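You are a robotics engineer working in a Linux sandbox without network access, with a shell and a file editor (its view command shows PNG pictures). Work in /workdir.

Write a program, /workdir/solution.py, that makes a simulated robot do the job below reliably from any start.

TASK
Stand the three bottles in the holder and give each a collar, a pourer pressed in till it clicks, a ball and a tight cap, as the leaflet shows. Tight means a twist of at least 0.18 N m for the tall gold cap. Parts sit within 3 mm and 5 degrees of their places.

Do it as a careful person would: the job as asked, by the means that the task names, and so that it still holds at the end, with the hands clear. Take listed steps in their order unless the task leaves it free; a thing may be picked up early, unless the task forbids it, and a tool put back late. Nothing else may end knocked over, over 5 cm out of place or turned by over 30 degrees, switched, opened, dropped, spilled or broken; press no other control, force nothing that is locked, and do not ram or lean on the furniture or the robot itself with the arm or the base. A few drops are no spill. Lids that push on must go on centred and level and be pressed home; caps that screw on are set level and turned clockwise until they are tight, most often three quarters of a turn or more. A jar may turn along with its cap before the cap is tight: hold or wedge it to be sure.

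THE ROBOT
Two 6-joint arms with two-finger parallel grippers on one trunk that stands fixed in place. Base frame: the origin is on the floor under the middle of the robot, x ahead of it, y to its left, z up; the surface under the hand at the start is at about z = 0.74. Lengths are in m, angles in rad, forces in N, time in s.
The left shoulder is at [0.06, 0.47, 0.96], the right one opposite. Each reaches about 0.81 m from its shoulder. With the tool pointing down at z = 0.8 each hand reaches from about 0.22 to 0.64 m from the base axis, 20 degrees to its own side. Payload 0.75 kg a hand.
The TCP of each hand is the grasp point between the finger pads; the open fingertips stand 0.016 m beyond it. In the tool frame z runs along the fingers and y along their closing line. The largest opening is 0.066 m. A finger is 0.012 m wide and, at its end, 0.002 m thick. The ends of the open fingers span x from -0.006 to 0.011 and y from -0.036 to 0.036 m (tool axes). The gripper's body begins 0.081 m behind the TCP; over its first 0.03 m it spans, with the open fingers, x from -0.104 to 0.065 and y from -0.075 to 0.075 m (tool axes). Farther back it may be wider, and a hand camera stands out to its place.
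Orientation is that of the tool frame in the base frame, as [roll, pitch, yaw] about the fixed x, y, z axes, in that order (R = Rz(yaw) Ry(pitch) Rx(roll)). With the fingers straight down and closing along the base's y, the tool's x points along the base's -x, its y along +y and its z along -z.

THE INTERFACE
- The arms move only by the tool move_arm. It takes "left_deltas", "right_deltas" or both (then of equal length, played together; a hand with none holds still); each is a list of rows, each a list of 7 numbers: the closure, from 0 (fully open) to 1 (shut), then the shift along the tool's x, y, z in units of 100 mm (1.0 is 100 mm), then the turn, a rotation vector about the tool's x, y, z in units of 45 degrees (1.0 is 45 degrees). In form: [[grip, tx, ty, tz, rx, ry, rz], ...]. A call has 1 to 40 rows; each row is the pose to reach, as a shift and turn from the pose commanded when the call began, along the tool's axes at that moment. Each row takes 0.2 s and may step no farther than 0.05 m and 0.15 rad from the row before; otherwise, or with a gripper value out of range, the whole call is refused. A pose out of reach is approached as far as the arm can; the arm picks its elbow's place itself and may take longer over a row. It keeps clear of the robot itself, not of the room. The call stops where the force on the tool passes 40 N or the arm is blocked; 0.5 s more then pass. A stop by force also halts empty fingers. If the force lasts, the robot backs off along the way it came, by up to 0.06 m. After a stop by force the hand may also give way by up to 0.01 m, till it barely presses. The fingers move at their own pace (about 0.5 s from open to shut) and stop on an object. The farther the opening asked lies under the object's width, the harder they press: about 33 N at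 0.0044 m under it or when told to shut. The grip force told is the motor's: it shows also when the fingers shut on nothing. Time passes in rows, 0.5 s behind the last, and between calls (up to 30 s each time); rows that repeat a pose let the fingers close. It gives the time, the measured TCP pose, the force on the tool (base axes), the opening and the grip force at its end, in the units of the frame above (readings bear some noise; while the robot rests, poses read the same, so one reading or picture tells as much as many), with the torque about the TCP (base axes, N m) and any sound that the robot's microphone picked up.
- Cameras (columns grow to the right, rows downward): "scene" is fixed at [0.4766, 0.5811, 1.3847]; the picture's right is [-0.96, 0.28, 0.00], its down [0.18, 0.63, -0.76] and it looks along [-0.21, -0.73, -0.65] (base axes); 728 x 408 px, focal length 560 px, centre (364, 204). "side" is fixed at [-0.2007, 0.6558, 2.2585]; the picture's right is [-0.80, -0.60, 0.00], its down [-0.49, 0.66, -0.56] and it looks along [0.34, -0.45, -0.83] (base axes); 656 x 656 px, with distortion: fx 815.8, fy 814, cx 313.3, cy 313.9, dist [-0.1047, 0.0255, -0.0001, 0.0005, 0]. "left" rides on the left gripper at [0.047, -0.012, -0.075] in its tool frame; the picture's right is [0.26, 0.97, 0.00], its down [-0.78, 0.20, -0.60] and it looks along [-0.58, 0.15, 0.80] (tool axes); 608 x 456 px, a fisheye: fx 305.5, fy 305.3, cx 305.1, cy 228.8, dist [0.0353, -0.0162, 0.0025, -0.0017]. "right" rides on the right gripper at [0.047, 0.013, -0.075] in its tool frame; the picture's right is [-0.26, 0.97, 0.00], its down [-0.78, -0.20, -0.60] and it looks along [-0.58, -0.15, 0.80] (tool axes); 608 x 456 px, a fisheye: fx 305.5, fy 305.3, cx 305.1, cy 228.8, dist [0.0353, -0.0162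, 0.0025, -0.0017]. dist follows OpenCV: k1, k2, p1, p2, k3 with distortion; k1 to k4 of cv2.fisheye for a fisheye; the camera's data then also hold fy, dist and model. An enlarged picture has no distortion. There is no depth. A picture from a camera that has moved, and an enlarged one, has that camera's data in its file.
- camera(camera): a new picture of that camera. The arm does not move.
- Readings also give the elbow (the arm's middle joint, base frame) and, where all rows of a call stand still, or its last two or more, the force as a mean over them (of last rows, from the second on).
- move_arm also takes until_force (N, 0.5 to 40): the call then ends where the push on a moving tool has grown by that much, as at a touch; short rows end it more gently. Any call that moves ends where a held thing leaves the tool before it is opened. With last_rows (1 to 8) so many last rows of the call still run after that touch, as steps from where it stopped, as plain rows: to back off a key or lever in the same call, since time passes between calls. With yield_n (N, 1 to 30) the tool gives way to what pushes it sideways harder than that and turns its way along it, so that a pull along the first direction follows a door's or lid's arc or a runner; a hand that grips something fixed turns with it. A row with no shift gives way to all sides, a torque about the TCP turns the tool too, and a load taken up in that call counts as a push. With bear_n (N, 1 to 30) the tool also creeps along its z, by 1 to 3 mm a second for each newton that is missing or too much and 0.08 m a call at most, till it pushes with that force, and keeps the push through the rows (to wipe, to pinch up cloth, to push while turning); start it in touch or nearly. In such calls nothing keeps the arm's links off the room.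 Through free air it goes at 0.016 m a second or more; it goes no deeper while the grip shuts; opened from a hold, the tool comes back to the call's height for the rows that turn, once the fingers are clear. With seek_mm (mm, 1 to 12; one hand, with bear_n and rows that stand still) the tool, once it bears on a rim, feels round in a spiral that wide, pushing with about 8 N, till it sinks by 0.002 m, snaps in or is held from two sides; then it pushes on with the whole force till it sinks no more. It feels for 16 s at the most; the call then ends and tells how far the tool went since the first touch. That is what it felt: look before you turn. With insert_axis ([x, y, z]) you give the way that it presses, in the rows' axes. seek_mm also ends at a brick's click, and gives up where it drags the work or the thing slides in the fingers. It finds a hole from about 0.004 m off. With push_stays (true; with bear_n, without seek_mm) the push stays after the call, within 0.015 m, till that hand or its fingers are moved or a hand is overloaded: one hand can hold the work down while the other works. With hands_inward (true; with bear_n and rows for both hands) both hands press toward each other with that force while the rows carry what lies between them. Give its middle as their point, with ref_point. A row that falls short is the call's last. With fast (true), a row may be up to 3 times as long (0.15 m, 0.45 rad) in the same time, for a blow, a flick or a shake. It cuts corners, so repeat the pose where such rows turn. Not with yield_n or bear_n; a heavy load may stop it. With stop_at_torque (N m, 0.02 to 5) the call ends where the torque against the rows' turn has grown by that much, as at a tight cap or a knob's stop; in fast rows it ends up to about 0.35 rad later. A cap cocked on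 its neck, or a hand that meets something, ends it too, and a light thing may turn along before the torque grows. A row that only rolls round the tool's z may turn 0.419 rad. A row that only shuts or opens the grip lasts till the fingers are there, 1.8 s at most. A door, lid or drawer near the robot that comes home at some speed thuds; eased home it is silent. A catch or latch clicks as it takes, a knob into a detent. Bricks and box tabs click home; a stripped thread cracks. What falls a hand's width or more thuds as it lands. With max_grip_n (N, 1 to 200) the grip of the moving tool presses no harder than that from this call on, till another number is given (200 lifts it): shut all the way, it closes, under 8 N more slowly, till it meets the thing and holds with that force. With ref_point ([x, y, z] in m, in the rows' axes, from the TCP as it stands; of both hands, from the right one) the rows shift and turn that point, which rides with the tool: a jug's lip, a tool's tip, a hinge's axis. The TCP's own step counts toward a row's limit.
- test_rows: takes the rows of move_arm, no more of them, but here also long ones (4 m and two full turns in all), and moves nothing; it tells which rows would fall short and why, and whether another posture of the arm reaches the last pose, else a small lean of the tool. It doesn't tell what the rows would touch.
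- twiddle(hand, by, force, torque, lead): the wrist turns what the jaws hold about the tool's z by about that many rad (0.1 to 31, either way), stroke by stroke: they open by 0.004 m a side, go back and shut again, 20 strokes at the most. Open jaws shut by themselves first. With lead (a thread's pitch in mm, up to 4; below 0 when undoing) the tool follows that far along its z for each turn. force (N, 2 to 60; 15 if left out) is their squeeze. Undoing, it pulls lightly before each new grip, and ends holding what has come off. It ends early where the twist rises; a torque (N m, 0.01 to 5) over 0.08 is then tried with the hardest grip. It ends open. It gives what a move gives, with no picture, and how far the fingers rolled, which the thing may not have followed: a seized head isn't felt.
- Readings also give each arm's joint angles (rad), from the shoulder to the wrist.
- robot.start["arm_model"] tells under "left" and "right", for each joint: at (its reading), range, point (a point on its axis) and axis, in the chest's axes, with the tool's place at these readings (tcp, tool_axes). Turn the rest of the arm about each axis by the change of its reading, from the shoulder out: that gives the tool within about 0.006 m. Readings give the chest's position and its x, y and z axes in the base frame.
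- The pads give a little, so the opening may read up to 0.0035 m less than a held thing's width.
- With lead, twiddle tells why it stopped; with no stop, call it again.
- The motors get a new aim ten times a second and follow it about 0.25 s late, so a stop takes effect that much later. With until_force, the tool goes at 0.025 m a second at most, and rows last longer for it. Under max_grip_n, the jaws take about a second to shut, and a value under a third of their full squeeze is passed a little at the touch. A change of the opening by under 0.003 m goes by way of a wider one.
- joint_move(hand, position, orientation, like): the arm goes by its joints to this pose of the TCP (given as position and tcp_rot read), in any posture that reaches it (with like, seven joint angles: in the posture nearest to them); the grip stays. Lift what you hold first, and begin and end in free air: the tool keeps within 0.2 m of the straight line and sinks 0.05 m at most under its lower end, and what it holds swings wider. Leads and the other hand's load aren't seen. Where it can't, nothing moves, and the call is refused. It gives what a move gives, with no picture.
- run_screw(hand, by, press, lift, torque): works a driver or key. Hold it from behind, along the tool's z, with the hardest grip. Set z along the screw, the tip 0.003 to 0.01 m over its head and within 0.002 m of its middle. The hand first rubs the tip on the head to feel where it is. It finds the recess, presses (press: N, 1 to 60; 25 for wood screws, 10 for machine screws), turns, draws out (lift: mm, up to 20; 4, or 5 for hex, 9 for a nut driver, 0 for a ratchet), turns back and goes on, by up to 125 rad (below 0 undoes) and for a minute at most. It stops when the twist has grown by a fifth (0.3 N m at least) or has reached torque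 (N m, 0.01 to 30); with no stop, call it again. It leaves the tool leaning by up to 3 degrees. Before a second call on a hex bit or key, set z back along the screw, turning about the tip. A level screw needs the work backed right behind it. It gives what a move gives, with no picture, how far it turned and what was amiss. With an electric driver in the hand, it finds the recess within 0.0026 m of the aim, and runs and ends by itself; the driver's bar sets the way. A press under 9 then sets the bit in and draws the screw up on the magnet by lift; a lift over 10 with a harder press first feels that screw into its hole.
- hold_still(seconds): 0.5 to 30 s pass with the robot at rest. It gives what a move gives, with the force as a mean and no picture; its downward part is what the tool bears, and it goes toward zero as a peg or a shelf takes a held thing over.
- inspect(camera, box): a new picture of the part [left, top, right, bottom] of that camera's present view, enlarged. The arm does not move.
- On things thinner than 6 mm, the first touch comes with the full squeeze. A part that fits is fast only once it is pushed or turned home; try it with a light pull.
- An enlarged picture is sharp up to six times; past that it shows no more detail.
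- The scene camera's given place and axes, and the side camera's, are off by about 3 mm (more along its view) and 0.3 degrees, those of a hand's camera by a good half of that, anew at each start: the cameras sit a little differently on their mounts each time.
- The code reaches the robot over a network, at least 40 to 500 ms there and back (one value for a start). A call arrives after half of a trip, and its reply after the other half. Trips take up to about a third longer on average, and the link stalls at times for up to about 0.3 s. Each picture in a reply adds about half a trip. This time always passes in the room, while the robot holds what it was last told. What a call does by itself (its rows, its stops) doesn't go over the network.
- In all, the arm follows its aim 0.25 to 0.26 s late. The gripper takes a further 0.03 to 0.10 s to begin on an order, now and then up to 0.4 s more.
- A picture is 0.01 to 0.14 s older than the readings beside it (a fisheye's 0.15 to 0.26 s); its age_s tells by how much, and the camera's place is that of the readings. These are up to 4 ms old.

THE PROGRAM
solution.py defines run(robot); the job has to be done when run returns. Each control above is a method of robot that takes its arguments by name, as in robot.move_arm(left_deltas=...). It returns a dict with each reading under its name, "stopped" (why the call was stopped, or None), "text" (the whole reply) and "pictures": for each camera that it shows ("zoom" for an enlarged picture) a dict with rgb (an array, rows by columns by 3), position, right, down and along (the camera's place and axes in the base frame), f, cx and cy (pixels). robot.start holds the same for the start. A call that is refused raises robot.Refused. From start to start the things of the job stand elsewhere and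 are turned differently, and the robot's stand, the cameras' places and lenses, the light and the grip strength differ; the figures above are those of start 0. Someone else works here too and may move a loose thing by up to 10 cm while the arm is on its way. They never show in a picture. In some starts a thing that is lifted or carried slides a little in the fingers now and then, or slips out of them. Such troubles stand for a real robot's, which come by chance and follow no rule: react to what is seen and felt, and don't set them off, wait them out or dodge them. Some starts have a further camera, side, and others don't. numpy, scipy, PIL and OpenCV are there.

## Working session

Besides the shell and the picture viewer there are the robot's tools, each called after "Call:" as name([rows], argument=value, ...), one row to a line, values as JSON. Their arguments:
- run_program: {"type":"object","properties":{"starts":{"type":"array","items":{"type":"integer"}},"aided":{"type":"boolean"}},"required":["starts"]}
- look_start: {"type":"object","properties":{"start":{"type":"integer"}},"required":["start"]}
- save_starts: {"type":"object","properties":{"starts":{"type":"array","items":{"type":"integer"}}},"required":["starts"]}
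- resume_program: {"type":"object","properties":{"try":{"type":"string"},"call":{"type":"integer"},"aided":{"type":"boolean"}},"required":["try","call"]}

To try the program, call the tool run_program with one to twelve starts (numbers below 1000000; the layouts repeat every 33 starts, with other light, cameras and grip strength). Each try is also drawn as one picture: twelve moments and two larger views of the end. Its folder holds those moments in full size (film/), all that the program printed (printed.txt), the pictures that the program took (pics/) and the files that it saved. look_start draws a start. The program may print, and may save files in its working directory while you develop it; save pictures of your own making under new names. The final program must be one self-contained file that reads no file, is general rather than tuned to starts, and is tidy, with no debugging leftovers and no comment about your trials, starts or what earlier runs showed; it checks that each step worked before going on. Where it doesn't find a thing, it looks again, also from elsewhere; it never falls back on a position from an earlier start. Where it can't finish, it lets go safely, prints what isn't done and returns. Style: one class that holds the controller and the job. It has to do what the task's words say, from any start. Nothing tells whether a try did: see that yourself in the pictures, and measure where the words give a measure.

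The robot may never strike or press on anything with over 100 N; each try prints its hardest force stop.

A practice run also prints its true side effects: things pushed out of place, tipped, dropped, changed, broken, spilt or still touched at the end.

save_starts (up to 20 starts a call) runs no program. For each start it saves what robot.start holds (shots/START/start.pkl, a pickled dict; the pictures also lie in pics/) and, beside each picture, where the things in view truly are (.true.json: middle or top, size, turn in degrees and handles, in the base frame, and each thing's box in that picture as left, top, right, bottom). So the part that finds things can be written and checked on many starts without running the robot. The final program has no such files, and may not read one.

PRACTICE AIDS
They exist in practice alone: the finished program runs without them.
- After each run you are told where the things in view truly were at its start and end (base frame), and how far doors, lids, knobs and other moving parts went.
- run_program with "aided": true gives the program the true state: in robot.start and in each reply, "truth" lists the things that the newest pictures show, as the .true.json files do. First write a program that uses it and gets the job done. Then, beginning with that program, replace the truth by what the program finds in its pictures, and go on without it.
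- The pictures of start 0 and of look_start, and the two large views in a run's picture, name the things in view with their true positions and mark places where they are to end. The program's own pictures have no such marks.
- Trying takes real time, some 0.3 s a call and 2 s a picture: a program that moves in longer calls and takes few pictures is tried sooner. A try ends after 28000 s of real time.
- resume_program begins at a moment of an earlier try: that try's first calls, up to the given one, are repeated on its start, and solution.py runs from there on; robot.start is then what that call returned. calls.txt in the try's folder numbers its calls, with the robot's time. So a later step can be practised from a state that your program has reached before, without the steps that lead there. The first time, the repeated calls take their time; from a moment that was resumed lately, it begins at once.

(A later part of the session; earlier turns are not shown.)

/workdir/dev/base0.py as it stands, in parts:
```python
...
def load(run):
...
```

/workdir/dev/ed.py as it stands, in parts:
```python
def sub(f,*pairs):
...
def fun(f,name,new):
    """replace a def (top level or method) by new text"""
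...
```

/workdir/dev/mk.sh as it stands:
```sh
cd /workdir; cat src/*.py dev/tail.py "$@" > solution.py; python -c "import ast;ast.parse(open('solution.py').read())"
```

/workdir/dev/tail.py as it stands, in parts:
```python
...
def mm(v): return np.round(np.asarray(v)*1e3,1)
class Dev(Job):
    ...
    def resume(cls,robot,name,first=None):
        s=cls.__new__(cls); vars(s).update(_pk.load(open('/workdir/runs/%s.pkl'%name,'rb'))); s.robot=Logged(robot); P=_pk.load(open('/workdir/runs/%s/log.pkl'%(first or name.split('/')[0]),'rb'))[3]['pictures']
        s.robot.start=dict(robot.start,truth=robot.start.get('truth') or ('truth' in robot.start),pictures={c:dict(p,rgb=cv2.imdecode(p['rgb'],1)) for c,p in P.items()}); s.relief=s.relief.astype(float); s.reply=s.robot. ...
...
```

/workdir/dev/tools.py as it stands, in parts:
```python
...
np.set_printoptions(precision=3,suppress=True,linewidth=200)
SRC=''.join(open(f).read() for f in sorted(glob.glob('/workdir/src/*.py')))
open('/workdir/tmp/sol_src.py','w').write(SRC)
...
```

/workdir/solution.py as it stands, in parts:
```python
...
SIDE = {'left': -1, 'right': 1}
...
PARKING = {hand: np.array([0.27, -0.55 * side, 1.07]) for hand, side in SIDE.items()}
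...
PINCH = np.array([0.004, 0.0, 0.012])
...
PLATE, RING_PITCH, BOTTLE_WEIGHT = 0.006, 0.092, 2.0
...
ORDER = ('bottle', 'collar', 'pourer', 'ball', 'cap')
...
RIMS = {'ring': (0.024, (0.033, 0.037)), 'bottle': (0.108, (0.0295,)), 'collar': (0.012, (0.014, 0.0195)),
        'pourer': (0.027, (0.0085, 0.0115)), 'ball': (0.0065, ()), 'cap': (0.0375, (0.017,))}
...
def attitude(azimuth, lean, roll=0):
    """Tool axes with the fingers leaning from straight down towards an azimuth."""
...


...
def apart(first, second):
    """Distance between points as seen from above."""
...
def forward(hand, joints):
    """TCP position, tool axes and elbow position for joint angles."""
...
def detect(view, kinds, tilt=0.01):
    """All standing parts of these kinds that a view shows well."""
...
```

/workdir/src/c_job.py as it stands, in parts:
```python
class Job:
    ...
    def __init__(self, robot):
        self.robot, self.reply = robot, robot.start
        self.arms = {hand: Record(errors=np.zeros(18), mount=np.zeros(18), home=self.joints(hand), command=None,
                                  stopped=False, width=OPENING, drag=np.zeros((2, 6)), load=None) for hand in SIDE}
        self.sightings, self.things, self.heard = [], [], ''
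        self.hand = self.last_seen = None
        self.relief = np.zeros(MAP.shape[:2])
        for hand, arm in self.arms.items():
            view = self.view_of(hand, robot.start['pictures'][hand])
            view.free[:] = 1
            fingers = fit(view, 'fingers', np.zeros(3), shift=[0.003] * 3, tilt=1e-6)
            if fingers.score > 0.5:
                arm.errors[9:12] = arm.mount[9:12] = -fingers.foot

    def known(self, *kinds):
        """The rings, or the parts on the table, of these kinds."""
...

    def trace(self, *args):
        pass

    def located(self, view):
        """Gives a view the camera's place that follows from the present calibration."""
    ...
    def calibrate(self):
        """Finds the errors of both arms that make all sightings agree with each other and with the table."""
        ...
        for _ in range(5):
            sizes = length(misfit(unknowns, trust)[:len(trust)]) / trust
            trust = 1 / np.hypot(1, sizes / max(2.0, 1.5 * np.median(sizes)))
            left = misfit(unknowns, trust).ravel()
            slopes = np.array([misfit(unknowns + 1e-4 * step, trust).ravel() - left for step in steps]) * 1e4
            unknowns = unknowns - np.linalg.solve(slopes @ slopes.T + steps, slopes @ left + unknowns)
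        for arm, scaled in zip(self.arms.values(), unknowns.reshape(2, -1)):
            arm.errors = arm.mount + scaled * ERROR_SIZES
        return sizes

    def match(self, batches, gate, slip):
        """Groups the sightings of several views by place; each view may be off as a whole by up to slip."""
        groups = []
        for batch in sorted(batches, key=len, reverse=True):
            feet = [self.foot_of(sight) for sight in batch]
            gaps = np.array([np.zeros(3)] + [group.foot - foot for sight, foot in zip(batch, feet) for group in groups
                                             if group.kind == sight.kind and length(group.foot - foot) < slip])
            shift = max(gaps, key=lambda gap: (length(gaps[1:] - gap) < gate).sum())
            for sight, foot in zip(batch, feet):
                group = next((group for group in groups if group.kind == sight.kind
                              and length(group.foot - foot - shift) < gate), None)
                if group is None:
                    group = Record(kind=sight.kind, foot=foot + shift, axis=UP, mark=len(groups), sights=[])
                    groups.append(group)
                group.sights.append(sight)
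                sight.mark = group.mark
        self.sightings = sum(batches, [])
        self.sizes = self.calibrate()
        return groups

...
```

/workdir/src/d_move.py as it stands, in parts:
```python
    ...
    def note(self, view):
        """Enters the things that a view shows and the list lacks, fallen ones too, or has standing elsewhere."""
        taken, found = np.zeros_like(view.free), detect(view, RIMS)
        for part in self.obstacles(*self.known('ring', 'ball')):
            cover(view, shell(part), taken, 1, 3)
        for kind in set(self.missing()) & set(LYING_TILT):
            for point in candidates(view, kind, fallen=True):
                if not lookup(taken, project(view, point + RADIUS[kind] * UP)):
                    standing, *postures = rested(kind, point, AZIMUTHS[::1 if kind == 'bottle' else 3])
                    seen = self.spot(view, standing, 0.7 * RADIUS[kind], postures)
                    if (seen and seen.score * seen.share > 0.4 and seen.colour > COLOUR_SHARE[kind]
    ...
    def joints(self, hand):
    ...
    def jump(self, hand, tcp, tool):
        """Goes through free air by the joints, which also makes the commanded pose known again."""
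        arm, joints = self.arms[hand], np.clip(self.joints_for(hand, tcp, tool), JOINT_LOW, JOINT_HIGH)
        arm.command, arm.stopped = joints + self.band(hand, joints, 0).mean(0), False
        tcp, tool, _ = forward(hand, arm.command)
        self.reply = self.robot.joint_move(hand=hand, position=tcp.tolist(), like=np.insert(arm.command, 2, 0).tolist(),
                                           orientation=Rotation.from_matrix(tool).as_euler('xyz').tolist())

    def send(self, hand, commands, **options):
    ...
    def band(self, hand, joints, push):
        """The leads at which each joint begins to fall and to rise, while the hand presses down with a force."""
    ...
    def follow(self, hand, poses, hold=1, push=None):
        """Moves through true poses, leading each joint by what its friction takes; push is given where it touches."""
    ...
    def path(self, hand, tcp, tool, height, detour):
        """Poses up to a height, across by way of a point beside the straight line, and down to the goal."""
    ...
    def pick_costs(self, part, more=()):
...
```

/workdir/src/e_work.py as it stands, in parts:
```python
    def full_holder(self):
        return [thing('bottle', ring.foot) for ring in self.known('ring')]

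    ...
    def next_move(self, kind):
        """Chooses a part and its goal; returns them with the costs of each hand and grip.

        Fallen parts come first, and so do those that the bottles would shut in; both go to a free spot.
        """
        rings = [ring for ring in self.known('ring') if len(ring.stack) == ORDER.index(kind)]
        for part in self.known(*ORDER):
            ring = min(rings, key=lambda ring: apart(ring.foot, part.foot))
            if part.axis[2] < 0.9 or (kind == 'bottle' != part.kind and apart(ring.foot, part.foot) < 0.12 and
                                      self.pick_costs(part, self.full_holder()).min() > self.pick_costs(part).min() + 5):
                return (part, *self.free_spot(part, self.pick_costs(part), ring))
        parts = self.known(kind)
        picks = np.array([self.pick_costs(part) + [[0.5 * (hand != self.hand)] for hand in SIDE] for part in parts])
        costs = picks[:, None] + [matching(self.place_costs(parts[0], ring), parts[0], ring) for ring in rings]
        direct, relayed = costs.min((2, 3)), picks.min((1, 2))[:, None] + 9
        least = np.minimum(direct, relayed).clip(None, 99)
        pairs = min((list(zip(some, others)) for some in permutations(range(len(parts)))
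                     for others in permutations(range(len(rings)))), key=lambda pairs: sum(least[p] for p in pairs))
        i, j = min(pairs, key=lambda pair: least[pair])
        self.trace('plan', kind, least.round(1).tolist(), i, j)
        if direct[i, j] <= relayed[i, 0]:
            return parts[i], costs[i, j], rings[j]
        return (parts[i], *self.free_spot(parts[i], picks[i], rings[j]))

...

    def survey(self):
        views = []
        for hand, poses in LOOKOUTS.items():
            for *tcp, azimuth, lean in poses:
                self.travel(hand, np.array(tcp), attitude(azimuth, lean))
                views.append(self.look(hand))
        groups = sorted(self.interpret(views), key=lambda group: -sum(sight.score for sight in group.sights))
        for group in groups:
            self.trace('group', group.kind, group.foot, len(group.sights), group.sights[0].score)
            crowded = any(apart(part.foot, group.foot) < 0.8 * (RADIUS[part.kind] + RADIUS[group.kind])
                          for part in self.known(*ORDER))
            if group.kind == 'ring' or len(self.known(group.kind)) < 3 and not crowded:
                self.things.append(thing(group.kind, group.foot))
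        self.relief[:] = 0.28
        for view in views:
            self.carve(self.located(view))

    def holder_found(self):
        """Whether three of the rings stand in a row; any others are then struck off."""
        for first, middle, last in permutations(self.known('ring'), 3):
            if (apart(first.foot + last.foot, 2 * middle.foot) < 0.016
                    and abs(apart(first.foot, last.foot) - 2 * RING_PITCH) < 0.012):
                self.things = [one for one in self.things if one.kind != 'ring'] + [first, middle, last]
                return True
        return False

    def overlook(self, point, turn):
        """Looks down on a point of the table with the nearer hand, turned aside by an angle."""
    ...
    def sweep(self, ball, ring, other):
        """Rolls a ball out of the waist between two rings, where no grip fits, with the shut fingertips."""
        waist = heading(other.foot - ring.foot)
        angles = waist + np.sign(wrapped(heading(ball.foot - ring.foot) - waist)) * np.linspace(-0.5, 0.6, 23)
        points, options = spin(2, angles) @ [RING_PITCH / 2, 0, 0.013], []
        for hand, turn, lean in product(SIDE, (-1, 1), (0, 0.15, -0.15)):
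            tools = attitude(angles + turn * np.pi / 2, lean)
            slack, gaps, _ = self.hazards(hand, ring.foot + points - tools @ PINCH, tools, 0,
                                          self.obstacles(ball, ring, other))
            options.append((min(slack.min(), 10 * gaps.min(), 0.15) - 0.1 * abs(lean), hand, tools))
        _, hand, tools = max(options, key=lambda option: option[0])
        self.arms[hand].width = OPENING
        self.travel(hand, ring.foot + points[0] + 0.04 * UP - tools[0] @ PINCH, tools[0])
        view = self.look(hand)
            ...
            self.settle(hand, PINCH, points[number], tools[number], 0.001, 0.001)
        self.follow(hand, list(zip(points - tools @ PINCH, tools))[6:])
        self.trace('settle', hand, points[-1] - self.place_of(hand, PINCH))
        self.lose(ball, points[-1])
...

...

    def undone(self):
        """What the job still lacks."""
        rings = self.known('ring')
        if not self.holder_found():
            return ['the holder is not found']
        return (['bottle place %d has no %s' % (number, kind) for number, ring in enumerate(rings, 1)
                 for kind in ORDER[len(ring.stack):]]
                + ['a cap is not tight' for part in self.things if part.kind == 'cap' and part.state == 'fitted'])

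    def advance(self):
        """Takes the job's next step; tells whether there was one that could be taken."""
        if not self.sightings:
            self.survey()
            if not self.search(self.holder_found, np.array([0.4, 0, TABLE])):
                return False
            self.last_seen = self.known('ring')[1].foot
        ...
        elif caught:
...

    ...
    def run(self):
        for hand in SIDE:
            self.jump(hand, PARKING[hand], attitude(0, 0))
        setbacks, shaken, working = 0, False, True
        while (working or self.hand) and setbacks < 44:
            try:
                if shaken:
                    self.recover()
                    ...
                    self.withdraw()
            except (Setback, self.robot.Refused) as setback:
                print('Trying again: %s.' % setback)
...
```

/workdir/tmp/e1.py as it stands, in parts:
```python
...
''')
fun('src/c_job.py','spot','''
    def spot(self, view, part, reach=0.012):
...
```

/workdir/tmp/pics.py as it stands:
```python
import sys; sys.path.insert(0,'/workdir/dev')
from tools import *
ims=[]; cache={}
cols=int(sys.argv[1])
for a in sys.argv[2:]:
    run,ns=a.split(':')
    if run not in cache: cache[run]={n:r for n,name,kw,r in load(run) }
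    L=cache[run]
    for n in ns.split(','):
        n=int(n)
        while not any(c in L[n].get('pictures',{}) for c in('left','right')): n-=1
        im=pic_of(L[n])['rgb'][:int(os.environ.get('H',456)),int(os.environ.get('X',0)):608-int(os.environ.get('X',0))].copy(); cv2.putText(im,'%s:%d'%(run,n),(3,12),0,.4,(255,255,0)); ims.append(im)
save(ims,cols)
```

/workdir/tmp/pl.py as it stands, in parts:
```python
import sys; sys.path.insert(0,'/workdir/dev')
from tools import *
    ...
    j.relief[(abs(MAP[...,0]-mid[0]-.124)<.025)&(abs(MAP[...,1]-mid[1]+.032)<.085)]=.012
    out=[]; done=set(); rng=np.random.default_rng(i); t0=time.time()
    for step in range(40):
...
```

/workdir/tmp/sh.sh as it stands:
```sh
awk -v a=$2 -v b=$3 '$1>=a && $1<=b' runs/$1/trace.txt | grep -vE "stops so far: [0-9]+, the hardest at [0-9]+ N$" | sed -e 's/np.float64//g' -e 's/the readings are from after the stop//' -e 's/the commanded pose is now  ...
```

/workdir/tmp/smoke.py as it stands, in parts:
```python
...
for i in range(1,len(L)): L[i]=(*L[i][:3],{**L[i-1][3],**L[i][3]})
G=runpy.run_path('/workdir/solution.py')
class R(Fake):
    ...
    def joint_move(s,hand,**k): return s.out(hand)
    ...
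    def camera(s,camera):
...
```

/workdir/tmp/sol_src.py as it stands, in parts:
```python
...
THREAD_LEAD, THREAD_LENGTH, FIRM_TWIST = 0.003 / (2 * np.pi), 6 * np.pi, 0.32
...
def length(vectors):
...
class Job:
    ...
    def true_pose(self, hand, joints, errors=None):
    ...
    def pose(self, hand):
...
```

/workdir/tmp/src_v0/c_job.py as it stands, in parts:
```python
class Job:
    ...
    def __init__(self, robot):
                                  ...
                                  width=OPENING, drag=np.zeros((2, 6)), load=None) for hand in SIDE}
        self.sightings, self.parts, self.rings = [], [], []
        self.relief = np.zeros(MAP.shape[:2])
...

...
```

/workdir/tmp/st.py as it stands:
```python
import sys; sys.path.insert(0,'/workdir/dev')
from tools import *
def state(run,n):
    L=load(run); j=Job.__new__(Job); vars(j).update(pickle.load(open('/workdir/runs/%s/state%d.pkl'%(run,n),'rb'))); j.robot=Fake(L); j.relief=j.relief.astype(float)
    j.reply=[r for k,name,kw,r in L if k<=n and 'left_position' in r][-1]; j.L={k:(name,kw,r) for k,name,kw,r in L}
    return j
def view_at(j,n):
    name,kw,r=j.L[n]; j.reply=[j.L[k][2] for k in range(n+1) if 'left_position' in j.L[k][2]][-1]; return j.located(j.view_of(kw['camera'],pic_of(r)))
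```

```bash
cd /workdir; export OMP_NUM_THREADS=1; cat > tmp/e.py <<'E'
import sys; sys.path.insert(0,'/workdir/dev')
from ed import *
f='src/e_work.py'
s=open('/workdir/'+f).read().replace("self.known('ring')","self.rings"); open('/workdir/'+f,'w').write(s)
sub('src/d_move.py',"for ring in self.known('ring') if","for ring in self.rings if",
"detect(view, RIMS)","detect(view, ORDER if self.rings else RIMS)",
'''        arm.command, arm.stopped = joints + self.band(hand, joints, 0).mean(0), False
        tcp, tool, _ = forward(hand, arm.command)
        self.reply = self.robot.joint_move(hand=hand, position=tcp.tolist(), like=np.insert(arm.command, 2, 0).tolist(),
                                           orientation=Rotation.from_matrix(tool).as_euler('xyz').tolist())
''','''        command = joints + self.band(hand, joints, 0).mean(0)
        tcp, tool, _ = forward(hand, command)
        self.reply = self.robot.joint_move(hand=hand, position=tcp.tolist(), like=np.insert(command, 2, 0).tolist(),
                                           orientation=Rotation.from_matrix(tool).as_euler('xyz').tolist())
        arm.command, arm.stopped = command, False
''')
sub('src/c_job.py',"self.sightings, self.things, self.heard = [], [], ''","self.sightings, self.things, self.rings, self.heard = [], [], [], ''")
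fun(f,'holder_found','''
    def holder_found(self):
        """Whether three rings have been seen in a row; any others are then struck off."""
        for first, middle, last in permutations(self.known('ring'), 3):
            if (not self.rings and apart(first.foot + last.foot, 2 * middle.foot) < 0.016
                    and abs(apart(first.foot, last.foot) - 2 * RING_PITCH) < 0.012):
                self.rings = [first, middle, last]
                self.things = [one for one in self.things if one.kind != 'ring'] + self.rings
        return bool(self.rings)
''')
fun(f,'undone','''
    def undone(self):
        """What the job still lacks."""
        if not self.rings:
            return ['the holder is not found']
        return (['place %d lacks its %s' % (number, ', '.join(ORDER[len(ring.stack):]))
                 for number, ring in enumerate(self.rings, 1) if len(ring.stack) < len(ORDER)]
                + ['a cap is not tight' for part in self.things if part.kind == 'cap' and part.state == 'fitted'])
''')
sub(f,'''        if not self.sightings:
            self.survey()
            if not self.search''','''        if not self.sightings:
            self.survey()
        if not self.rings:
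            if not self.search''',
'''    def survey(self):
        views = []
''','''    def survey(self):
        """Looks over the table with both hands, calibrates them and lists what stands there."""
        for hand, arm in self.arms.items():
            if arm.command is None:
                self.jump(hand, PARKING[hand], attitude(0, 0))
        views = []
''',
'''        for hand in SIDE:
            self.jump(hand, PARKING[hand], attitude(0, 0))
        setbacks, shaken''','''        setbacks, shaken''',
'''                if shaken:''','''                if shaken and self.hand:''',
'''except (Setback, self.robot.Refused)''','''except (Setback, ValueError, self.robot.Refused)''')
E
python tmp/e.py; cat > dev/final.py <<'E'
import glob,re,ast
s=''.join(open(f).read() for f in sorted(glob.glob('/workdir/src/*.py')))
s=s.replace("    def trace(self, *args):\n        pass\n\n","")
s=re.sub(r'^ *self\.trace\(.*\n','',s,flags=re.M)
s=s.replace("        return sizes\n","").replace("self.sizes = self.calibrate()","self.calibrate()")
ast.parse(s); assert 'trace' not in s
open('/workdir/solution.py','w').write(s)
for i,l in enumerate(s.split('\n'),1):
    if len(l)>120: print(i,len(l),l.strip())
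print(s.count('\n'),'lines')
E
python dev/final.py; sed -i "s/vars(s).update(_pk.load(open('\/workdir\/runs\/%s.pkl'%name,'rb')));/& s.rings=getattr(s,'rings',s.known('ring'));/" dev/tail.py; sed -i "s/j.robot=Fake(L);/& j.rings=j.known('ring');/" tmp/st.py; sed -i "s/^    out=\[\]; done=set()/    j.rings=j.known('ring'); out=[]; done=set()/" tmp/pl.py; grep -c "s.rings" dev/tail.py
```

```text
792 121 self.follow(hand, [self.true_pose(hand, goal + share * (self.joints(hand) - goal)) for share in (0.3, 0)], 0)
948 122 return tcps[np.argmin(length(tcps - tcp) - 0.25 * seen + (slack < 0) + 30 * (0.015 - gaps).clip(0) + 0.01 * dips)]
987 121 self.pick_costs(part, self.full_holder()).min() > self.pick_costs(part).min() + 5):
1259 121 """Carries the fingers round a cap while its bottle is tilted to the side; with a push they follow the thread."""
1302 122 left = THREAD_LENGTH if len(cap.tried) == 1 else np.clip((cap.foot[2] - seat) / THREAD_LEAD + 3, 0, THREAD_LENGTH)
1397 lines
1
```

```bash
cd /workdir; export OMP_NUM_THREADS=1; cat > tmp/e.py <<'E'
import sys; sys.path.insert(0,'/workdir/dev')
from ed import *
sub('src/d_move.py','''            self.follow(hand, [self.true_pose(hand, goal + share * (self.joints(hand) - goal)) for share in (0.3, 0)], 0)
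''','''            self.follow(hand, [self.true_pose(hand, step) for step in (0.7 * goal + 0.3 * self.joints(hand), goal)], 0)
''',
'''        return tcps[np.argmin(length(tcps - tcp) - 0.25 * seen + (slack < 0) + 30 * (0.015 - gaps).clip(0) + 0.01 * dips)]
''','''        risk = (slack < 0) + 30 * (0.015 - gaps).clip(0) + 0.01 * dips
        return tcps[np.argmin(length(tcps - tcp) - 0.25 * seen + risk)]
''')
sub('src/e_work.py','''            if part.axis[2] < 0.9 or (kind == 'bottle' != part.kind and apart(ring.foot, part.foot) < 0.12 and
                                      self.pick_costs(part, self.full_holder()).min() > self.pick_costs(part).min() + 5):
''','''            shut_in = (kind == 'bottle' != part.kind and apart(ring.foot, part.foot) < 0.12
                       and self.pick_costs(part, self.full_holder()).min() > self.pick_costs(part).min() + 5)
            if part.axis[2] < 0.9 or shut_in:
''',
'''"""Carries the fingers round a cap while its bottle is tilted to the side; with a push they follow the thread."""''',
'''"""Carries the fingers round a cap, tilting its bottle to the side as given; returns the twist felt."""''',
'''        left = THREAD_LENGTH if len(cap.tried) == 1 else np.clip((cap.foot[2] - seat) / THREAD_LEAD + 3, 0, THREAD_LENGTH)
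''','''        left = THREAD_LENGTH if len(cap.tried) == 1 else min((cap.foot[2] - seat) / THREAD_LEAD + 3, THREAD_LENGTH)
''')
E
python tmp/e.py; python dev/final.py; sh dev/mk.sh
```

```text
1399 lines
```

Call:
run_program(starts=[45,39])

```text
start 45: the program ran to its end; ended at 1063 s after 554 calls; force stops 3, the hardest at 40 N; side effects: none; picture: runs/031_start45/film.png
truly, at the start (base frame, m): small red bottle middle [0.275, 0.126, 0.815], turned 104.0 degrees; neck collar middle [0.215, -0.479, 0.746], turned -107.0 degrees; valve ball middle [0.373, -0.058, 0.752], turned 41.0 degrees; small red bottle middle [0.399, 0.151, 0.815], turned 162.0 degrees; neck collar middle [0.301, -0.353, 0.746], turned 22.0 degrees; valve ball middle [0.549, -0.227, 0.746], turned -70.0 degrees; small red bottle middle [0.229, 0.293, 0.815], turned 151.0 degrees; neck collar middle [0.421, -0.408, 0.746], turned 109.0 degrees; valve ball middle [0.428, -0.12, 0.746], turned -153.0 degrees; pourer middle [0.227, -0.142, 0.753], turned 162.0 degrees; tall gold cap middle [0.275, -0.267, 0.759], turned -136.0 degrees; pourer middle [0.569, -0.067, 0.753], turned 81.0 degrees; tall gold cap middle [0.636, -0.384, 0.759], turned 144.0 degrees; pourer middle [0.484, -0.282, 0.753], turned 95.0 degrees; tall gold cap middle [0.367, -0.326, 0.759], turned 147.0 degrees; ball rest middle [0.485, -0.13, 0.744], turned -90.0 degrees
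truly, at the end (base frame, m): small red bottle middle [0.36, -0.192, 0.821], turned -113.0 degrees; neck collar middle [0.36, -0.01, 0.872], turned -140.0 degrees; small red bottle middle [0.36, -0.1, 0.821], turned -74.0 degrees; neck collar middle [0.36, -0.192, 0.872], turned -146.0 degrees; valve ball middle [0.36, -0.101, 0.906], turned 134.0 degrees; small red bottle middle [0.36, -0.009, 0.821], turned -139.0 degrees; neck collar middle [0.36, -0.1, 0.872], turned -42.0 degrees; valve ball middle [0.36, -0.009, 0.906], turned 56.0 degrees; pourer middle [0.36, -0.1, 0.898], turned -36.0 degrees; tall gold cap middle [0.36, -0.192, 0.898], turned -151.0 degrees; pourer middle [0.36, -0.009, 0.898], turned -81.0 degrees; tall gold cap middle [0.36, -0.009, 0.898], turned 178.0 degrees; pourer middle [0.36, -0.192, 0.898], turned -70.0 degrees; tall gold cap middle [0.36, -0.1, 0.898], turned 158.0 degrees
Trying again: the right arm was stopped: stopped in row 8 (right hand): the force on the tool passed its limit at 40 N (the readings are from after the stop); the commanded pose is now the measured one.
Trying again: the right arm was stopped: stopped in row 9 (right hand): the force on the tool passed its limit at 40 N (the readings are from after the stop); the commanded pose is now the measured one.
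Trying again: the right arm was stopped: stopped in row 14 (right hand): the force on the tool passed its limit at 40 N (the readings are from after the stop); the commanded pose is now the measured one.
Trying again: a ball had to be rolled out from between the rings.
All three bottles are finished.

start 39: the program ran to its end; ended at 952 s after 509 calls; force stops 0; side effects: none; picture: runs/031_start39/film.png
truly, at the start (base frame, m): small red bottle middle [0.306, 0.024, 0.815], turned -167.0 degrees; neck collar middle [0.249, -0.154, 0.746], turned 99.0 degrees; valve ball middle [0.512, 0.074, 0.746], turned 61.0 degrees; small red bottle middle [0.257, 0.116, 0.815], turned 94.0 degrees; neck collar middle [0.317, -0.243, 0.746], turned -121.0 degrees; valve ball middle [0.43, -0.151, 0.752], turned -76.0 degrees; small red bottle middle [0.595, 0.175, 0.815], turned 13.0 degrees; neck collar middle [0.501, -0.491, 0.746], turned 126.0 degrees; valve ball middle [0.389, -0.332, 0.752], turned -7.0 degrees; pourer middle [0.573, -0.391, 0.753], turned -156.0 degrees; tall gold cap middle [0.293, -0.395, 0.759], turned 88.0 degrees; pourer middle [0.406, -0.557, 0.753], turned 177.0 degrees; tall gold cap middle [0.372, -0.486, 0.759], turned 133.0 degrees; pourer middle [0.48, -0.184, 0.753], turned 27.0 degrees; tall gold cap middle [0.255, -0.5, 0.759], turned -12.0 degrees; ball rest middle [0.535, -0.23, 0.744], turned -90.0 degrees
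truly, at the end (base frame, m): small red bottle middle [0.411, -0.292, 0.821], turned -34.0 degrees; neck collar middle [0.41, -0.108, 0.872], turned -99.0 degrees; valve ball middle [0.41, -0.108, 0.906], turned -157.0 degrees; small red bottle middle [0.41, -0.201, 0.821], turned -121.0 degrees; neck collar middle [0.41, -0.2, 0.872], turned 53.0 degrees; small red bottle middle [0.41, -0.109, 0.821], turned 167.0 degrees; neck collar middle [0.411, -0.292, 0.872], turned -32.0 degrees; valve ball middle [0.409, -0.201, 0.906], turned 176.0 degrees; pourer middle [0.411, -0.292, 0.898], turned 38.0 degrees; tall gold cap middle [0.41, -0.109, 0.898], turned 101.0 degrees; pourer middle [0.41, -0.109, 0.898], turned 51.0 degrees; tall gold cap middle [0.411, -0.292, 0.898], turned 146.0 degrees; pourer middle [0.41, -0.201, 0.898], turned -152.0 degrees; tall gold cap middle [0.41, -0.201, 0.898], turned 11.0 degrees
Trying again: a ball had to be rolled out from between the rings.
All three bottles are finished.
```

```bash
cd /workdir; sh tmp/sh.sh 031_start45 19 62 130 | grep -v "route" | head -64; python tmp/wd.py 031_start45; python tmp/wd.py 031_start39
```

```text
19 46/67 group ring [ 0.363 -0.009 0.746] 5 0.5712347391601202
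19 46/67 group ring [ 0.363 -0.101 0.746] 5 0.6222332820977976
19 46/67 group pourer [ 0.573 -0.068 0.74 ] 6 0.49781049977321384
19 46/67 group collar [ 0.304 -0.355 0.74 ] 4 0.6755411693986575
19 46/67 group cap [ 0.37 -0.327 0.74 ] 3 0.7750893699618996
19 46/67 group collar [ 0.218 -0.482 0.74 ] 4 0.531871581145398
19 46/67 group cap [ 0.278 -0.269 0.74 ] 3 0.7420209959055304
19 46/67 group bottle [0.277 0.125 0.74 ] 4 0.4362672427269509
19 46/67 group bottle [0.402 0.151 0.74 ] 4 0.3954231532279357
19 46/67 group pourer [ 0.229 -0.143 0.74 ] 3 0.5396973451752028
19 46/67 group pourer [ 0.487 -0.284 0.74 ] 3 0.47882874230391853
19 46/67 group ball [ 0.431 -0.123 0.74 ] 4 0.30776956731596244
19 46/67 group cap [ 0.64 -0.387 0.74 ] 2 0.6592520554580198
19 46/67 group collar [ 0.424 -0.411 0.74 ] 2 0.6346286367248468
19 46/67 group ring [ 0.363 -0.193 0.746] 2 0.6681729447447353
19 46/67 group bottle [0.231 0.294 0.74 ] 2 0.5391029317298816
19 46/67 group ball [ 0.553 -0.227 0.74 ] 3 0.3288994701914216
19 46/67 group ball [ 0.375 -0.06 0.74 ] 3 0.22853170133279407
20 68/87 follow l miss [-13. 1. 1. 2. 1. -4.] .-+.-. F [9.3, 1.8, 6.3] w 0.0659
21 76/92 follow r miss [ 1. 11. 1. -2. -4. -2.] .++.-. F [2.6, 2.4, 5.4] w 0.0659
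22 76/94 spot ring [ 0.363 -0.101 0.746] d [-0.1 -0.5 0. ] score 0.71 share 0.89 col 0.92
23 78/96 settle [ -0.1 -0. -43.5]
24 79/97 follow r miss [ 0. 7. 3. -4. -4. -0.] .++--. F [2.2, 2.4, 4.2] w 0.0
24 79/97 settle [-0.5 -1.7 -4.1]
25 80/97 follow r miss [-0. 5. -4. -3. 2. -0.] .+.... F [3.1, 2.8, 4.6] w 0.0
25 80/97 settle [ 0.6 -0.2 -1.5]
26 81/98 follow r miss [-2. -0. -2. 2. 0. 0.] .+..+. F [-9.7, -15.0, 3.3] w 0.0
26 81/98 settle [0.8 0.5 0.7]
26 81/98 settle [11.4 4.7 0.7]
27 82/99 follow r miss [-2. -1. 1. -1. -4. 3.] -+-.++ F [-11.0, -15.2, 2.7] w 0.0
27 82/99 settle [ 1.5 -0.2 0.3]
28 83/100 follow r miss [ 1. 0. 0. -2. 0. -1.] ...--+ F [-4.5, -5.2, 6.4] w 0.0
28 83/100 settle [-0. -0.1 0.2]
29 86/102 TEXT move_arm stopped in row 8 (right hand): the force on the tool passed its limit at 40 N (); 
29 86/102 SETBACK the right arm was stopped: stopped in row 8 (right hand): the force on the tool passed its limit at 40 N (); 
30 87/103 follow r miss [ -1. 21. -12. -1. 22. 16.] .--.+. F [0.0, -1.3, -8.1] w 0.0
32 90/107 follow r miss [ 5. 1. -1. 2. 2. 4.] .++.-. F [2.0, 2.3, 5.0] w 0.0657
33 90/109 spot ring [ 0.363 -0.101 0.746] d [-0.1 -0.5 0.1] score 0.71 share 0.89 col 0.96
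34 93/110 settle [ -2.4 1.3 -39.3]
35 94/111 follow r miss [ 4. 6. -3. 1. 1. 5.] +++.-+ F [3.2, 2.9, 4.3] w 0.0
35 94/111 settle [-2. 1.5 -1.9]
36 95/112 follow r miss [ 4. 3. -3. 0. 3. 5.] .+.... F [-6.2, -8.7, 5.0] w 0.0
36 95/112 settle [-1.7 0.9 -1. ]
37 96/113 follow r miss [-0. -0. -1. -1. 2. 4.] ...+.- F [-4.3, -5.8, 3.8] w 0.0
37 96/113 settle [ 0.1 -0.3 -0.8]
37 96/113 settle [10.7 3.9 -0.8]
38 97/114 follow r miss [-0. -2. 1. 0. -1. 6.] -+--++ F [-9.2, -12.3, 3.5] w 0.0
38 97/114 settle [0.3 0.3 0.7]
39 100/116 TEXT move_arm stopped in row 9 (right hand): the force on the tool passed its limit at 40 N (); 
39 100/116 SETBACK the right arm was stopped: stopped in row 9 (right hand): the force on the tool passed its limit at 40 N (); 
40 101/118 follow r miss [ 0. 22. -9. -2. 20. 11.] .--.+. F [-0.1, -0.6, -7.4] w 0.0
42 104/120 follow r miss [ 0. -5. 0. 4. 7. -1.] .++.-. F [-4.9, -8.4, 1.3] w 0.0659
43 104/121 spot ring [ 0.363 -0.101 0.746] d [-0.1 -0.6 -0.2] score 0.72 share 0.87 col 0.94
44 106/123 settle [ -0.8 -0. -37.4]
45 108/124 follow r miss [ 0. 4. 1. 4. -4. -1.] .++.-. F [2.5, 2.0, 4.6] w 0.0
45 108/124 settle [-1. -0. -2.6]
46 109/125 follow r miss [-0. 4. -3. 4. -0. -1.] ...... F [1.7, 3.7, 4.9] w 0.0
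46 109/125 settle [-0.4 0.3 -1.6]
47 110/126 follow r miss [-1. 3. -3. 2. 0. -1.] ...... F [-8.4, -13.4, 4.4] w 0.0
47 110/126 settle [ 0.2 0.5 -0.7]
47 110/126 settle [10.8 4.7 -0.7]
48 111/127 follow r miss [-1. -0. 1. -3. -3. 7.] -+-.++ F [-9.9, -12.6, 3.4] w 0.0
48 111/127 settle [ 1.2 -0.3 -0.2]
49 112/128 follow r miss [ 0. -2. 4. -1. -3. 1.] ...--+ F [-10.2, -15.3, 3.8] w 0.0
start45 @407 n11 tilt0.20 tw0.07>0.46 rel nan>nan | @480 n9 tilt0.20 tw0.05>0.47 rel nan>nan | @549 n5 tilt0.18 tw0.05>0.58 rel nan>nan
start39 @362 n6 tilt0.19 tw0.12>0.54 rel nan>nan | @435 n7 tilt0.20 tw0.09>0.48 rel nan>nan | @504 n5 tilt0.18 tw0.06>0.60 rel nan>nan
```

```bash
cd /workdir; export OMP_NUM_THREADS=1; python - <<'E'
import sys; sys.path.insert(0,'/workdir/dev')
from tools import *
for n,name,kw,r in load('031_start45'):
    if r.get('stopped'): print(n,r['right_contact_force'],r['right_position'],list(r['pictures']))
E
ls runs/031_start45/v0[2-7]*.jpg | tr '\n' ' '; H=330 X=100 python tmp/pics.py 4 031_start45:22,33,43,55
```

```text
29 [0.0, 0.7, 2.1] [0.3527, -0.0562, 0.7692] []
39 [1.8, 1.9, 2.9] [0.3528, -0.056, 0.7685] []
50 [1.9, 2.1, 1.0] [0.3623, -0.0572, 0.7696] []
runs/031_start45/v022.jpg runs/031_start45/v033.jpg runs/031_start45/v043.jpg runs/031_start45/v054.jpg runs/031_start45/v065.jpg runs/031_start45/v068.jpg runs/031_start45/v074.jpg 
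```

View /workdir/tmp/m1.png

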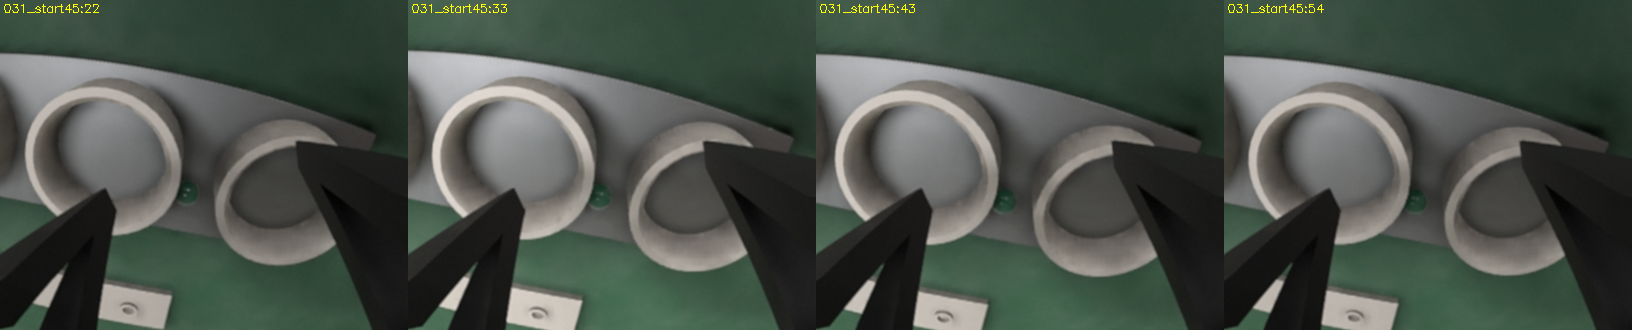

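```bash
cd /workdir; cat > dev/exp6.py <<'E'

class X(Dev):
    def follow(s,h,poses,hold=1,push=None):
        if len(poses)==17 and poses[0][0][2]<.78:
            for k,p in enumerate(poses):
                try: Dev.follow(s,h,[p],1,0)
                finally:
                    F=s.reply[h+'_contact_force']; s.robot.camera(camera=h)
                    print(k+6,mm(s.pose(h)[0]-p[0]),F,[t['centre'] for t in s.robot.truth if 'valve' in t['name'] and t['centre'][1]>-.1])
            print(poses[5][1]); raise SystemExit
        Dev.follow(s,h,poses,hold,push)
    def recover(s): raise SystemExit
def run(robot):
    try: X.resume(robot,'031_start45/state19').run()
    except SystemExit: pass
E
sh dev/mk.sh dev/exp6.py
```

```text
(no output)
```

Call:
resume_program(try="031_start45", call=19, aided=true)

```text
start 45: the program ran to its end; ended at 95 s after 44 calls; force stops 0; side effects: none; picture: runs/032_start45/film.png
truly, at the start (base frame, m): small red bottle middle [0.275, 0.126, 0.815], turned 104.0 degrees; neck collar middle [0.215, -0.479, 0.746], turned -107.0 degrees; valve ball middle [0.373, -0.058, 0.752], turned 41.0 degrees; small red bottle middle [0.399, 0.151, 0.815], turned 162.0 degrees; neck collar middle [0.301, -0.353, 0.746], turned 22.0 degrees; valve ball middle [0.549, -0.227, 0.746], turned -70.0 degrees; small red bottle middle [0.229, 0.293, 0.815], turned 151.0 degrees; neck collar middle [0.421, -0.408, 0.746], turned 109.0 degrees; valve ball middle [0.428, -0.12, 0.746], turned -153.0 degrees; pourer middle [0.227, -0.142, 0.753], turned 162.0 degrees; tall gold cap middle [0.275, -0.267, 0.759], turned -136.0 degrees; pourer middle [0.569, -0.067, 0.753], turned 81.0 degrees; tall gold cap middle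 [0.636, -0.384, 0.759], turned 144.0 degrees; pourer middle [0.484, -0.282, 0.753], turned 95.0 degrees; tall gold cap middle [0.367, -0.326, 0.759], turned 147.0 degrees; ball rest middle [0.485, -0.13, 0.744], turned -90.0 degrees
truly, at the end (base frame, m): small red bottle middle [0.275, 0.126, 0.815], turned 104.0 degrees; neck collar middle [0.215, -0.479, 0.746], turned -107.0 degrees; small red bottle middle [0.399, 0.151, 0.815], turned 162.0 degrees; neck collar middle [0.301, -0.353, 0.746], turned 22.0 degrees; valve ball middle [0.549, -0.227, 0.746], turned -70.0 degrees; small red bottle middle [0.229, 0.293, 0.815], turned 151.0 degrees; neck collar middle [0.421, -0.408, 0.746], turned 109.0 degrees; valve ball middle [0.428, -0.12, 0.746], turned -153.0 degrees; pourer middle [0.227, -0.142, 0.753], turned 162.0 degrees; tall gold cap middle [0.275, -0.267, 0.759], turned -136.0 degrees; pourer middle [0.569, -0.067, 0.753], turned 81.0 degrees; tall gold cap middle [0.636, -0.384, 0.759], turned 144.0 degrees; pourer middle [0.484, -0.282, 0.753], turned 95.0 degrees; tall gold cap middle [0.367, -0.326, 0.759], turned 147.0 degrees; ball rest middle [0.485, -0.13, 0.744], turned -90.0 degrees; leaflet middle [0.72, -0.065, 0.873], turned -88.0 degrees
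6 [-2.1  0.2 -0.1] [-11.2, -12.2, 5.4] []
7 [-0.2 -1.3  0.3] [-10.3, -14.5, 4.9] []
8 [ 0.6 -0.6 -0.1] [-11.3, -14.9, 3.2] []
9 [-0.1 -1.3  0.1] [-10.2, -13.0, 4.0] []
10 [ 0.5 -1.5  0.4] [-13.1, -14.6, 4.1] []
11 [-0.6 -1.5  0.4] [-12.0, -12.2, 4.1] []
12 [-1.2 -1.9  0.8] [-11.6, -13.7, 4.4] []
13 [ 0.3 -1.6 -0.2] [-10.8, -13.6, 3.9] []
14 [-0.2 -0.8 -1.1] [-10.5, -13.2, 4.5] []
15 [0.7 0.4 0.1] [-12.5, -15.2, 3.3] []
16 [ 1.2  0.4 -0.1] [1.4, 2.4, 4.0] []
17 [ 1.6  0.  -0.3] [-6.3, -6.5, 1.3] []
18 [-0.3 -1.2 -0.1] [-12.1, -12.7, 3.1] []
19 [-0.2 -1.3  0. ] [-6.9, -7.2, 3.1] []
20 [-0.1 -1.3 -0.1] [-4.8, -6.0, 4.0] []
21 [-0.3 -1.2 -0.1] [-6.2, -7.1, 4.1] []
22 [-0.3 -0.1  0. ] [-12.8, -14.5, 3.1] []
[[-0.999  0.049  0.   ]
 [ 0.049  0.999 -0.   ]
 [-0.     0.    -1.   ]]
```

```bash
cd /workdir; python - <<'E'
import sys; sys.path.insert(0,'/workdir/dev')
from ed import *
sub('src/e_work.py','''        self.follow(hand, list(zip(points - tools @ PINCH, tools))[6:])
''','''        for point, tool in zip(points[6:], tools[6:]):
            self.follow(hand, [(point - tool @ PINCH, tool)], push=0)
''')
E
sh dev/mk.sh dev/exp5.py
```

```text
(no output)
```

Call:
run_program(starts=[9,15,2,45], aided=true)

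```text
start 9: the program ran to its end; ended at 993 s after 522 calls; force stops 0; side effects: none; picture: runs/033_start9/film.png
truly, at the start (base frame, m): small red bottle middle [0.508, 0.09, 0.815], turned -175.0 degrees; neck collar middle [0.469, -0.31, 0.746], turned 76.0 degrees; valve ball middle [0.295, 0.178, 0.746], turned -60.0 degrees; small red bottle middle [0.378, 0.235, 0.815], turned 37.0 degrees; neck collar middle [0.28, -0.325, 0.746], turned -162.0 degrees; valve ball middle [0.398, -0.329, 0.746], turned -151.0 degrees; small red bottle middle [0.246, 0.07, 0.815], turned 156.0 degrees; neck collar middle [0.303, -0.228, 0.746], turned 20.0 degrees; valve ball middle [0.583, -0.37, 0.746], turned 20.0 degrees; pourer middle [0.442, 0.048, 0.753], turned 74.0 degrees; tall gold cap middle [0.21, -0.074, 0.759], turned 52.0 degrees; pourer middle [0.548, -0.435, 0.753], turned 104.0 degrees; tall gold cap middle [0.451, -0.206, 0.759], turned 24.0 degrees; pourer middle [0.246, -0.386, 0.753], turned -101.0 degrees; tall gold cap middle [0.535, -0.275, 0.759], turned -152.0 degrees; ball rest middle [0.485, -0.08, 0.744], turned -90.0 degrees
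truly, at the end (base frame, m): small red bottle middle [0.361, -0.05, 0.821], turned -78.0 degrees; neck collar middle [0.361, -0.051, 0.872], turned 107.0 degrees; valve ball middle [0.36, 0.043, 0.906], turned -55.0 degrees; small red bottle middle [0.359, 0.042, 0.821], turned 17.0 degrees; neck collar middle [0.359, 0.042, 0.872], turned 107.0 degrees; valve ball middle [0.36, -0.05, 0.906], turned -110.0 degrees; small red bottle middle [0.36, -0.142, 0.821], turned 137.0 degrees; neck collar middle [0.361, -0.142, 0.872], turned 19.0 degrees; valve ball middle [0.36, -0.141, 0.906], turned 78.0 degrees; pourer middle [0.359, 0.042, 0.898], turned 62.0 degrees; tall gold cap middle [0.359, 0.042, 0.906], turned -43.0 degrees; pourer middle [0.36, -0.142, 0.898], turned 144.0 degrees; tall gold cap middle [0.361, -0.05, 0.906], turned 23.0 degrees; pourer middle [0.361, -0.05, 0.898], turned -71.0 degrees; tall gold cap middle [0.36, -0.142, 0.906], turned -122.0 degrees
drop bottle [([0.41, 0.15], 90)]
Trying again: dropped.
Trying again: a bottle is not between the fingers.
Trying again: a bottle is not where it was.
drop collar []
Trying again: dropped.
drop pourer []
Trying again: dropped.
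drop ball []
Trying again: dropped.
drop cap [([0.39, -0.24], 180)]
Trying again: dropped.
All three bottles are finished.

start 15: the program ran to its end; ended at 1260 s after 599 calls; force stops 0; side effects: none; picture: runs/033_start15/film.png
truly, at the start (base frame, m): small red bottle middle [0.479, 0.165, 0.815], turned 76.0 degrees; neck collar middle [0.445, -0.292, 0.746], turned 148.0 degrees; valve ball middle [0.611, -0.286, 0.746], turned -31.0 degrees; small red bottle middle [0.572, 0.136, 0.815], turned 155.0 degrees; neck collar middle [0.547, -0.415, 0.746], turned 99.0 degrees; valve ball middle [0.513, -0.339, 0.746], turned 101.0 degrees; small red bottle middle [0.268, 0.017, 0.815], turned 29.0 degrees; neck collar middle [0.277, -0.222, 0.746], turned 95.0 degrees; valve ball middle [0.363, 0.06, 0.746], turned -149.0 degrees; pourer middle [0.251, -0.137, 0.753], turned 116.0 degrees; tall gold cap middle [0.322, -0.115, 0.759], turned -43.0 degrees; pourer middle [0.341, -0.487, 0.753], turned -15.0 degrees; tall gold cap middle [0.518, 0.044, 0.759], turned -74.0 degrees; pourer middle [0.55, -0.289, 0.753], turned 47.0 degrees; tall gold cap middle [0.31, -0.426, 0.759], turned -150.0 degrees; ball rest middle [0.535, -0.13, 0.744], turned -90.0 degrees
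truly, at the end (base frame, m): small red bottle middle [0.41, -0.009, 0.821], turned -78.0 degrees; neck collar middle [0.41, -0.009, 0.872], turned 138.0 degrees; valve ball middle [0.41, -0.192, 0.906], turned 132.0 degrees; small red bottle middle [0.41, -0.101, 0.821], turned 113.0 degrees; neck collar middle [0.41, -0.192, 0.872], turned 124.0 degrees; valve ball middle [0.411, -0.101, 0.906], turned 131.0 degrees; small red bottle middle [0.409, -0.193, 0.821], turned -4.0 degrees; neck collar middle [0.41, -0.1, 0.872], turned 95.0 degrees; valve ball middle [0.41, -0.009, 0.906], turned -97.0 degrees; pourer middle [0.41, -0.009, 0.898], turned 3.0 degrees; tall gold cap middle [0.41, -0.009, 0.906], turned 17.0 degrees; pourer middle [0.41, -0.101, 0.898], turned 36.0 degrees; tall gold cap middle [0.41, -0.101, 0.906], turned -103.0 degrees; pourer middle [0.409, -0.193, 0.898], turned 101.0 degrees; tall gold cap middle [0.409, -0.193, 0.906], turned -15.0 degrees
drop bottle [([0.55, 0.07], 90)]
Trying again: dropped.
Trying again: the left arm was stopped: stopped in row 9 (left hand): the held thing left the tool; the commanded pose is now the measured one.
drop collar []
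Trying again: dropped.
drop pourer [([0.62, -0.25], 68)]
Trying again: dropped.
Trying again: no grip is found for a pourer.
Trying again: a ball is not where it was.
drop ball []
Trying again: dropped.
drop cap [([0.5, -0.36], 90)]
Trying again: dropped.
All three bottles are finished.

start 2: the program ran to its end; ended at 744 s after 464 calls; force stops 0; side effects: none; picture: runs/033_start2/film.png
truly, at the start (base frame, m): small red bottle middle [0.259, 0.01, 0.815], turned 25.0 degrees; neck collar middle [0.514, -0.193, 0.746], turned 164.0 degrees; valve ball middle [0.372, -0.227, 0.746], turned -39.0 degrees; small red bottle middle [0.52, 0.094, 0.815], turned -154.0 degrees; neck collar middle [0.345, -0.511, 0.746], turned 42.0 degrees; valve ball middle [0.458, -0.109, 0.746], turned -171.0 degrees; small red bottle middle [0.252, 0.133, 0.815], turned 22.0 degrees; neck collar middle [0.22, -0.605, 0.746], turned -107.0 degrees; valve ball middle [0.409, -0.419, 0.746], turned -154.0 degrees; pourer middle [0.329, -0.447, 0.753], turned 96.0 degrees; tall gold cap middle [0.418, -0.019, 0.759], turned -46.0 degrees; pourer middle [0.386, -0.374, 0.753], turned 45.0 degrees; tall gold cap middle [0.503, -0.42, 0.759], turned 78.0 degrees; pourer middle [0.52, -0.486, 0.753], turned -166.0 degrees; tall gold cap middle [0.268, -0.401, 0.759], turned 84.0 degrees; ball rest middle [0.435, -0.23, 0.744], turned -90.0 degrees
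truly, at the end (base frame, m): small red bottle middle [0.311, -0.2, 0.821], turned 5.0 degrees; neck collar middle [0.311, -0.199, 0.872], turned -174.0 degrees; valve ball middle [0.31, -0.292, 0.906], turned -30.0 degrees; small red bottle middle [0.31, -0.109, 0.821], turned 175.0 degrees; neck collar middle [0.309, -0.108, 0.872], turned 111.0 degrees; valve ball middle [0.311, -0.2, 0.906], turned -161.0 degrees; small red bottle middle [0.31, -0.292, 0.821], turned -16.0 degrees; neck collar middle [0.31, -0.292, 0.872], turned -58.0 degrees; valve ball middle [0.309, -0.109, 0.906], turned -113.0 degrees; pourer middle [0.31, -0.292, 0.898], turned 124.0 degrees; tall gold cap middle [0.311, -0.2, 0.906], turned -46.0 degrees; pourer middle [0.31, -0.109, 0.898], turned 84.0 degrees; tall gold cap middle [0.31, -0.109, 0.906], turned 127.0 degrees; pourer middle [0.311, -0.2, 0.898], turned -114.0 degrees; tall gold cap middle [0.31, -0.292, 0.906], turned 93.0 degrees
drop bottle [([0.3, -0.02], 90)]
Trying again: dropped.
drop collar []
Trying again: dropped.
drop pourer []
Trying again: dropped.
drop ball []
Trying again: dropped.
drop cap []
Trying again: dropped.
All three bottles are finished.

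start 45: the program ran to its end; ended at 962 s after 516 calls; force stops 0; side effects: none; picture: runs/033_start45/film.png
truly, at the start (base frame, m): small red bottle middle [0.275, 0.126, 0.815], turned 104.0 degrees; neck collar middle [0.215, -0.479, 0.746], turned -107.0 degrees; valve ball middle [0.373, -0.058, 0.752], turned 41.0 degrees; small red bottle middle [0.399, 0.151, 0.815], turned 162.0 degrees; neck collar middle [0.301, -0.353, 0.746], turned 22.0 degrees; valve ball middle [0.549, -0.227, 0.746], turned -70.0 degrees; small red bottle middle [0.229, 0.293, 0.815], turned 151.0 degrees; neck collar middle [0.421, -0.408, 0.746], turned 109.0 degrees; valve ball middle [0.428, -0.12, 0.746], turned -153.0 degrees; pourer middle [0.227, -0.142, 0.753], turned 162.0 degrees; tall gold cap middle [0.275, -0.267, 0.759], turned -136.0 degrees; pourer middle [0.569, -0.067, 0.753], turned 81.0 degrees; tall gold cap middle [0.636, -0.384, 0.759], turned 144.0 degrees; pourer middle [0.484, -0.282, 0.753], turned 95.0 degrees; tall gold cap middle [0.367, -0.326, 0.759], turned 147.0 degrees; ball rest middle [0.485, -0.13, 0.744], turned -90.0 degrees
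truly, at the end (base frame, m): small red bottle middle [0.36, -0.192, 0.821], turned 71.0 degrees; neck collar middle [0.361, -0.192, 0.872], turned -47.0 degrees; valve ball middle [0.36, -0.192, 0.906], turned 73.0 degrees; small red bottle middle [0.36, -0.099, 0.821], turned 115.0 degrees; neck collar middle [0.36, -0.008, 0.872], turned 112.0 degrees; valve ball middle [0.36, -0.1, 0.906], turned -52.0 degrees; small red bottle middle [0.36, -0.008, 0.821], turned 45.0 degrees; neck collar middle [0.36, -0.1, 0.872], turned 148.0 degrees; valve ball middle [0.359, -0.009, 0.906], turned -134.0 degrees; pourer middle [0.36, -0.192, 0.898], turned 142.0 degrees; tall gold cap middle [0.36, -0.192, 0.906], turned -135.0 degrees; pourer middle [0.36, -0.008, 0.898], turned -164.0 degrees; tall gold cap middle [0.36, -0.008, 0.906], turned -166.0 degrees; pourer middle [0.36, -0.099, 0.898], turned 125.0 degrees; tall gold cap middle [0.36, -0.099, 0.906], turned 178.0 degrees
Trying again: a ball had to be rolled out from between the rings.
drop bottle []
Trying again: dropped.
drop collar []
Trying again: dropped.
drop pourer [([0.56, -0.11], 180)]
Trying again: dropped.
Trying again: something is in the way of the right hand.
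drop ball []
Trying again: dropped.
drop cap []
Trying again: dropped.
All three bottles are finished.
```

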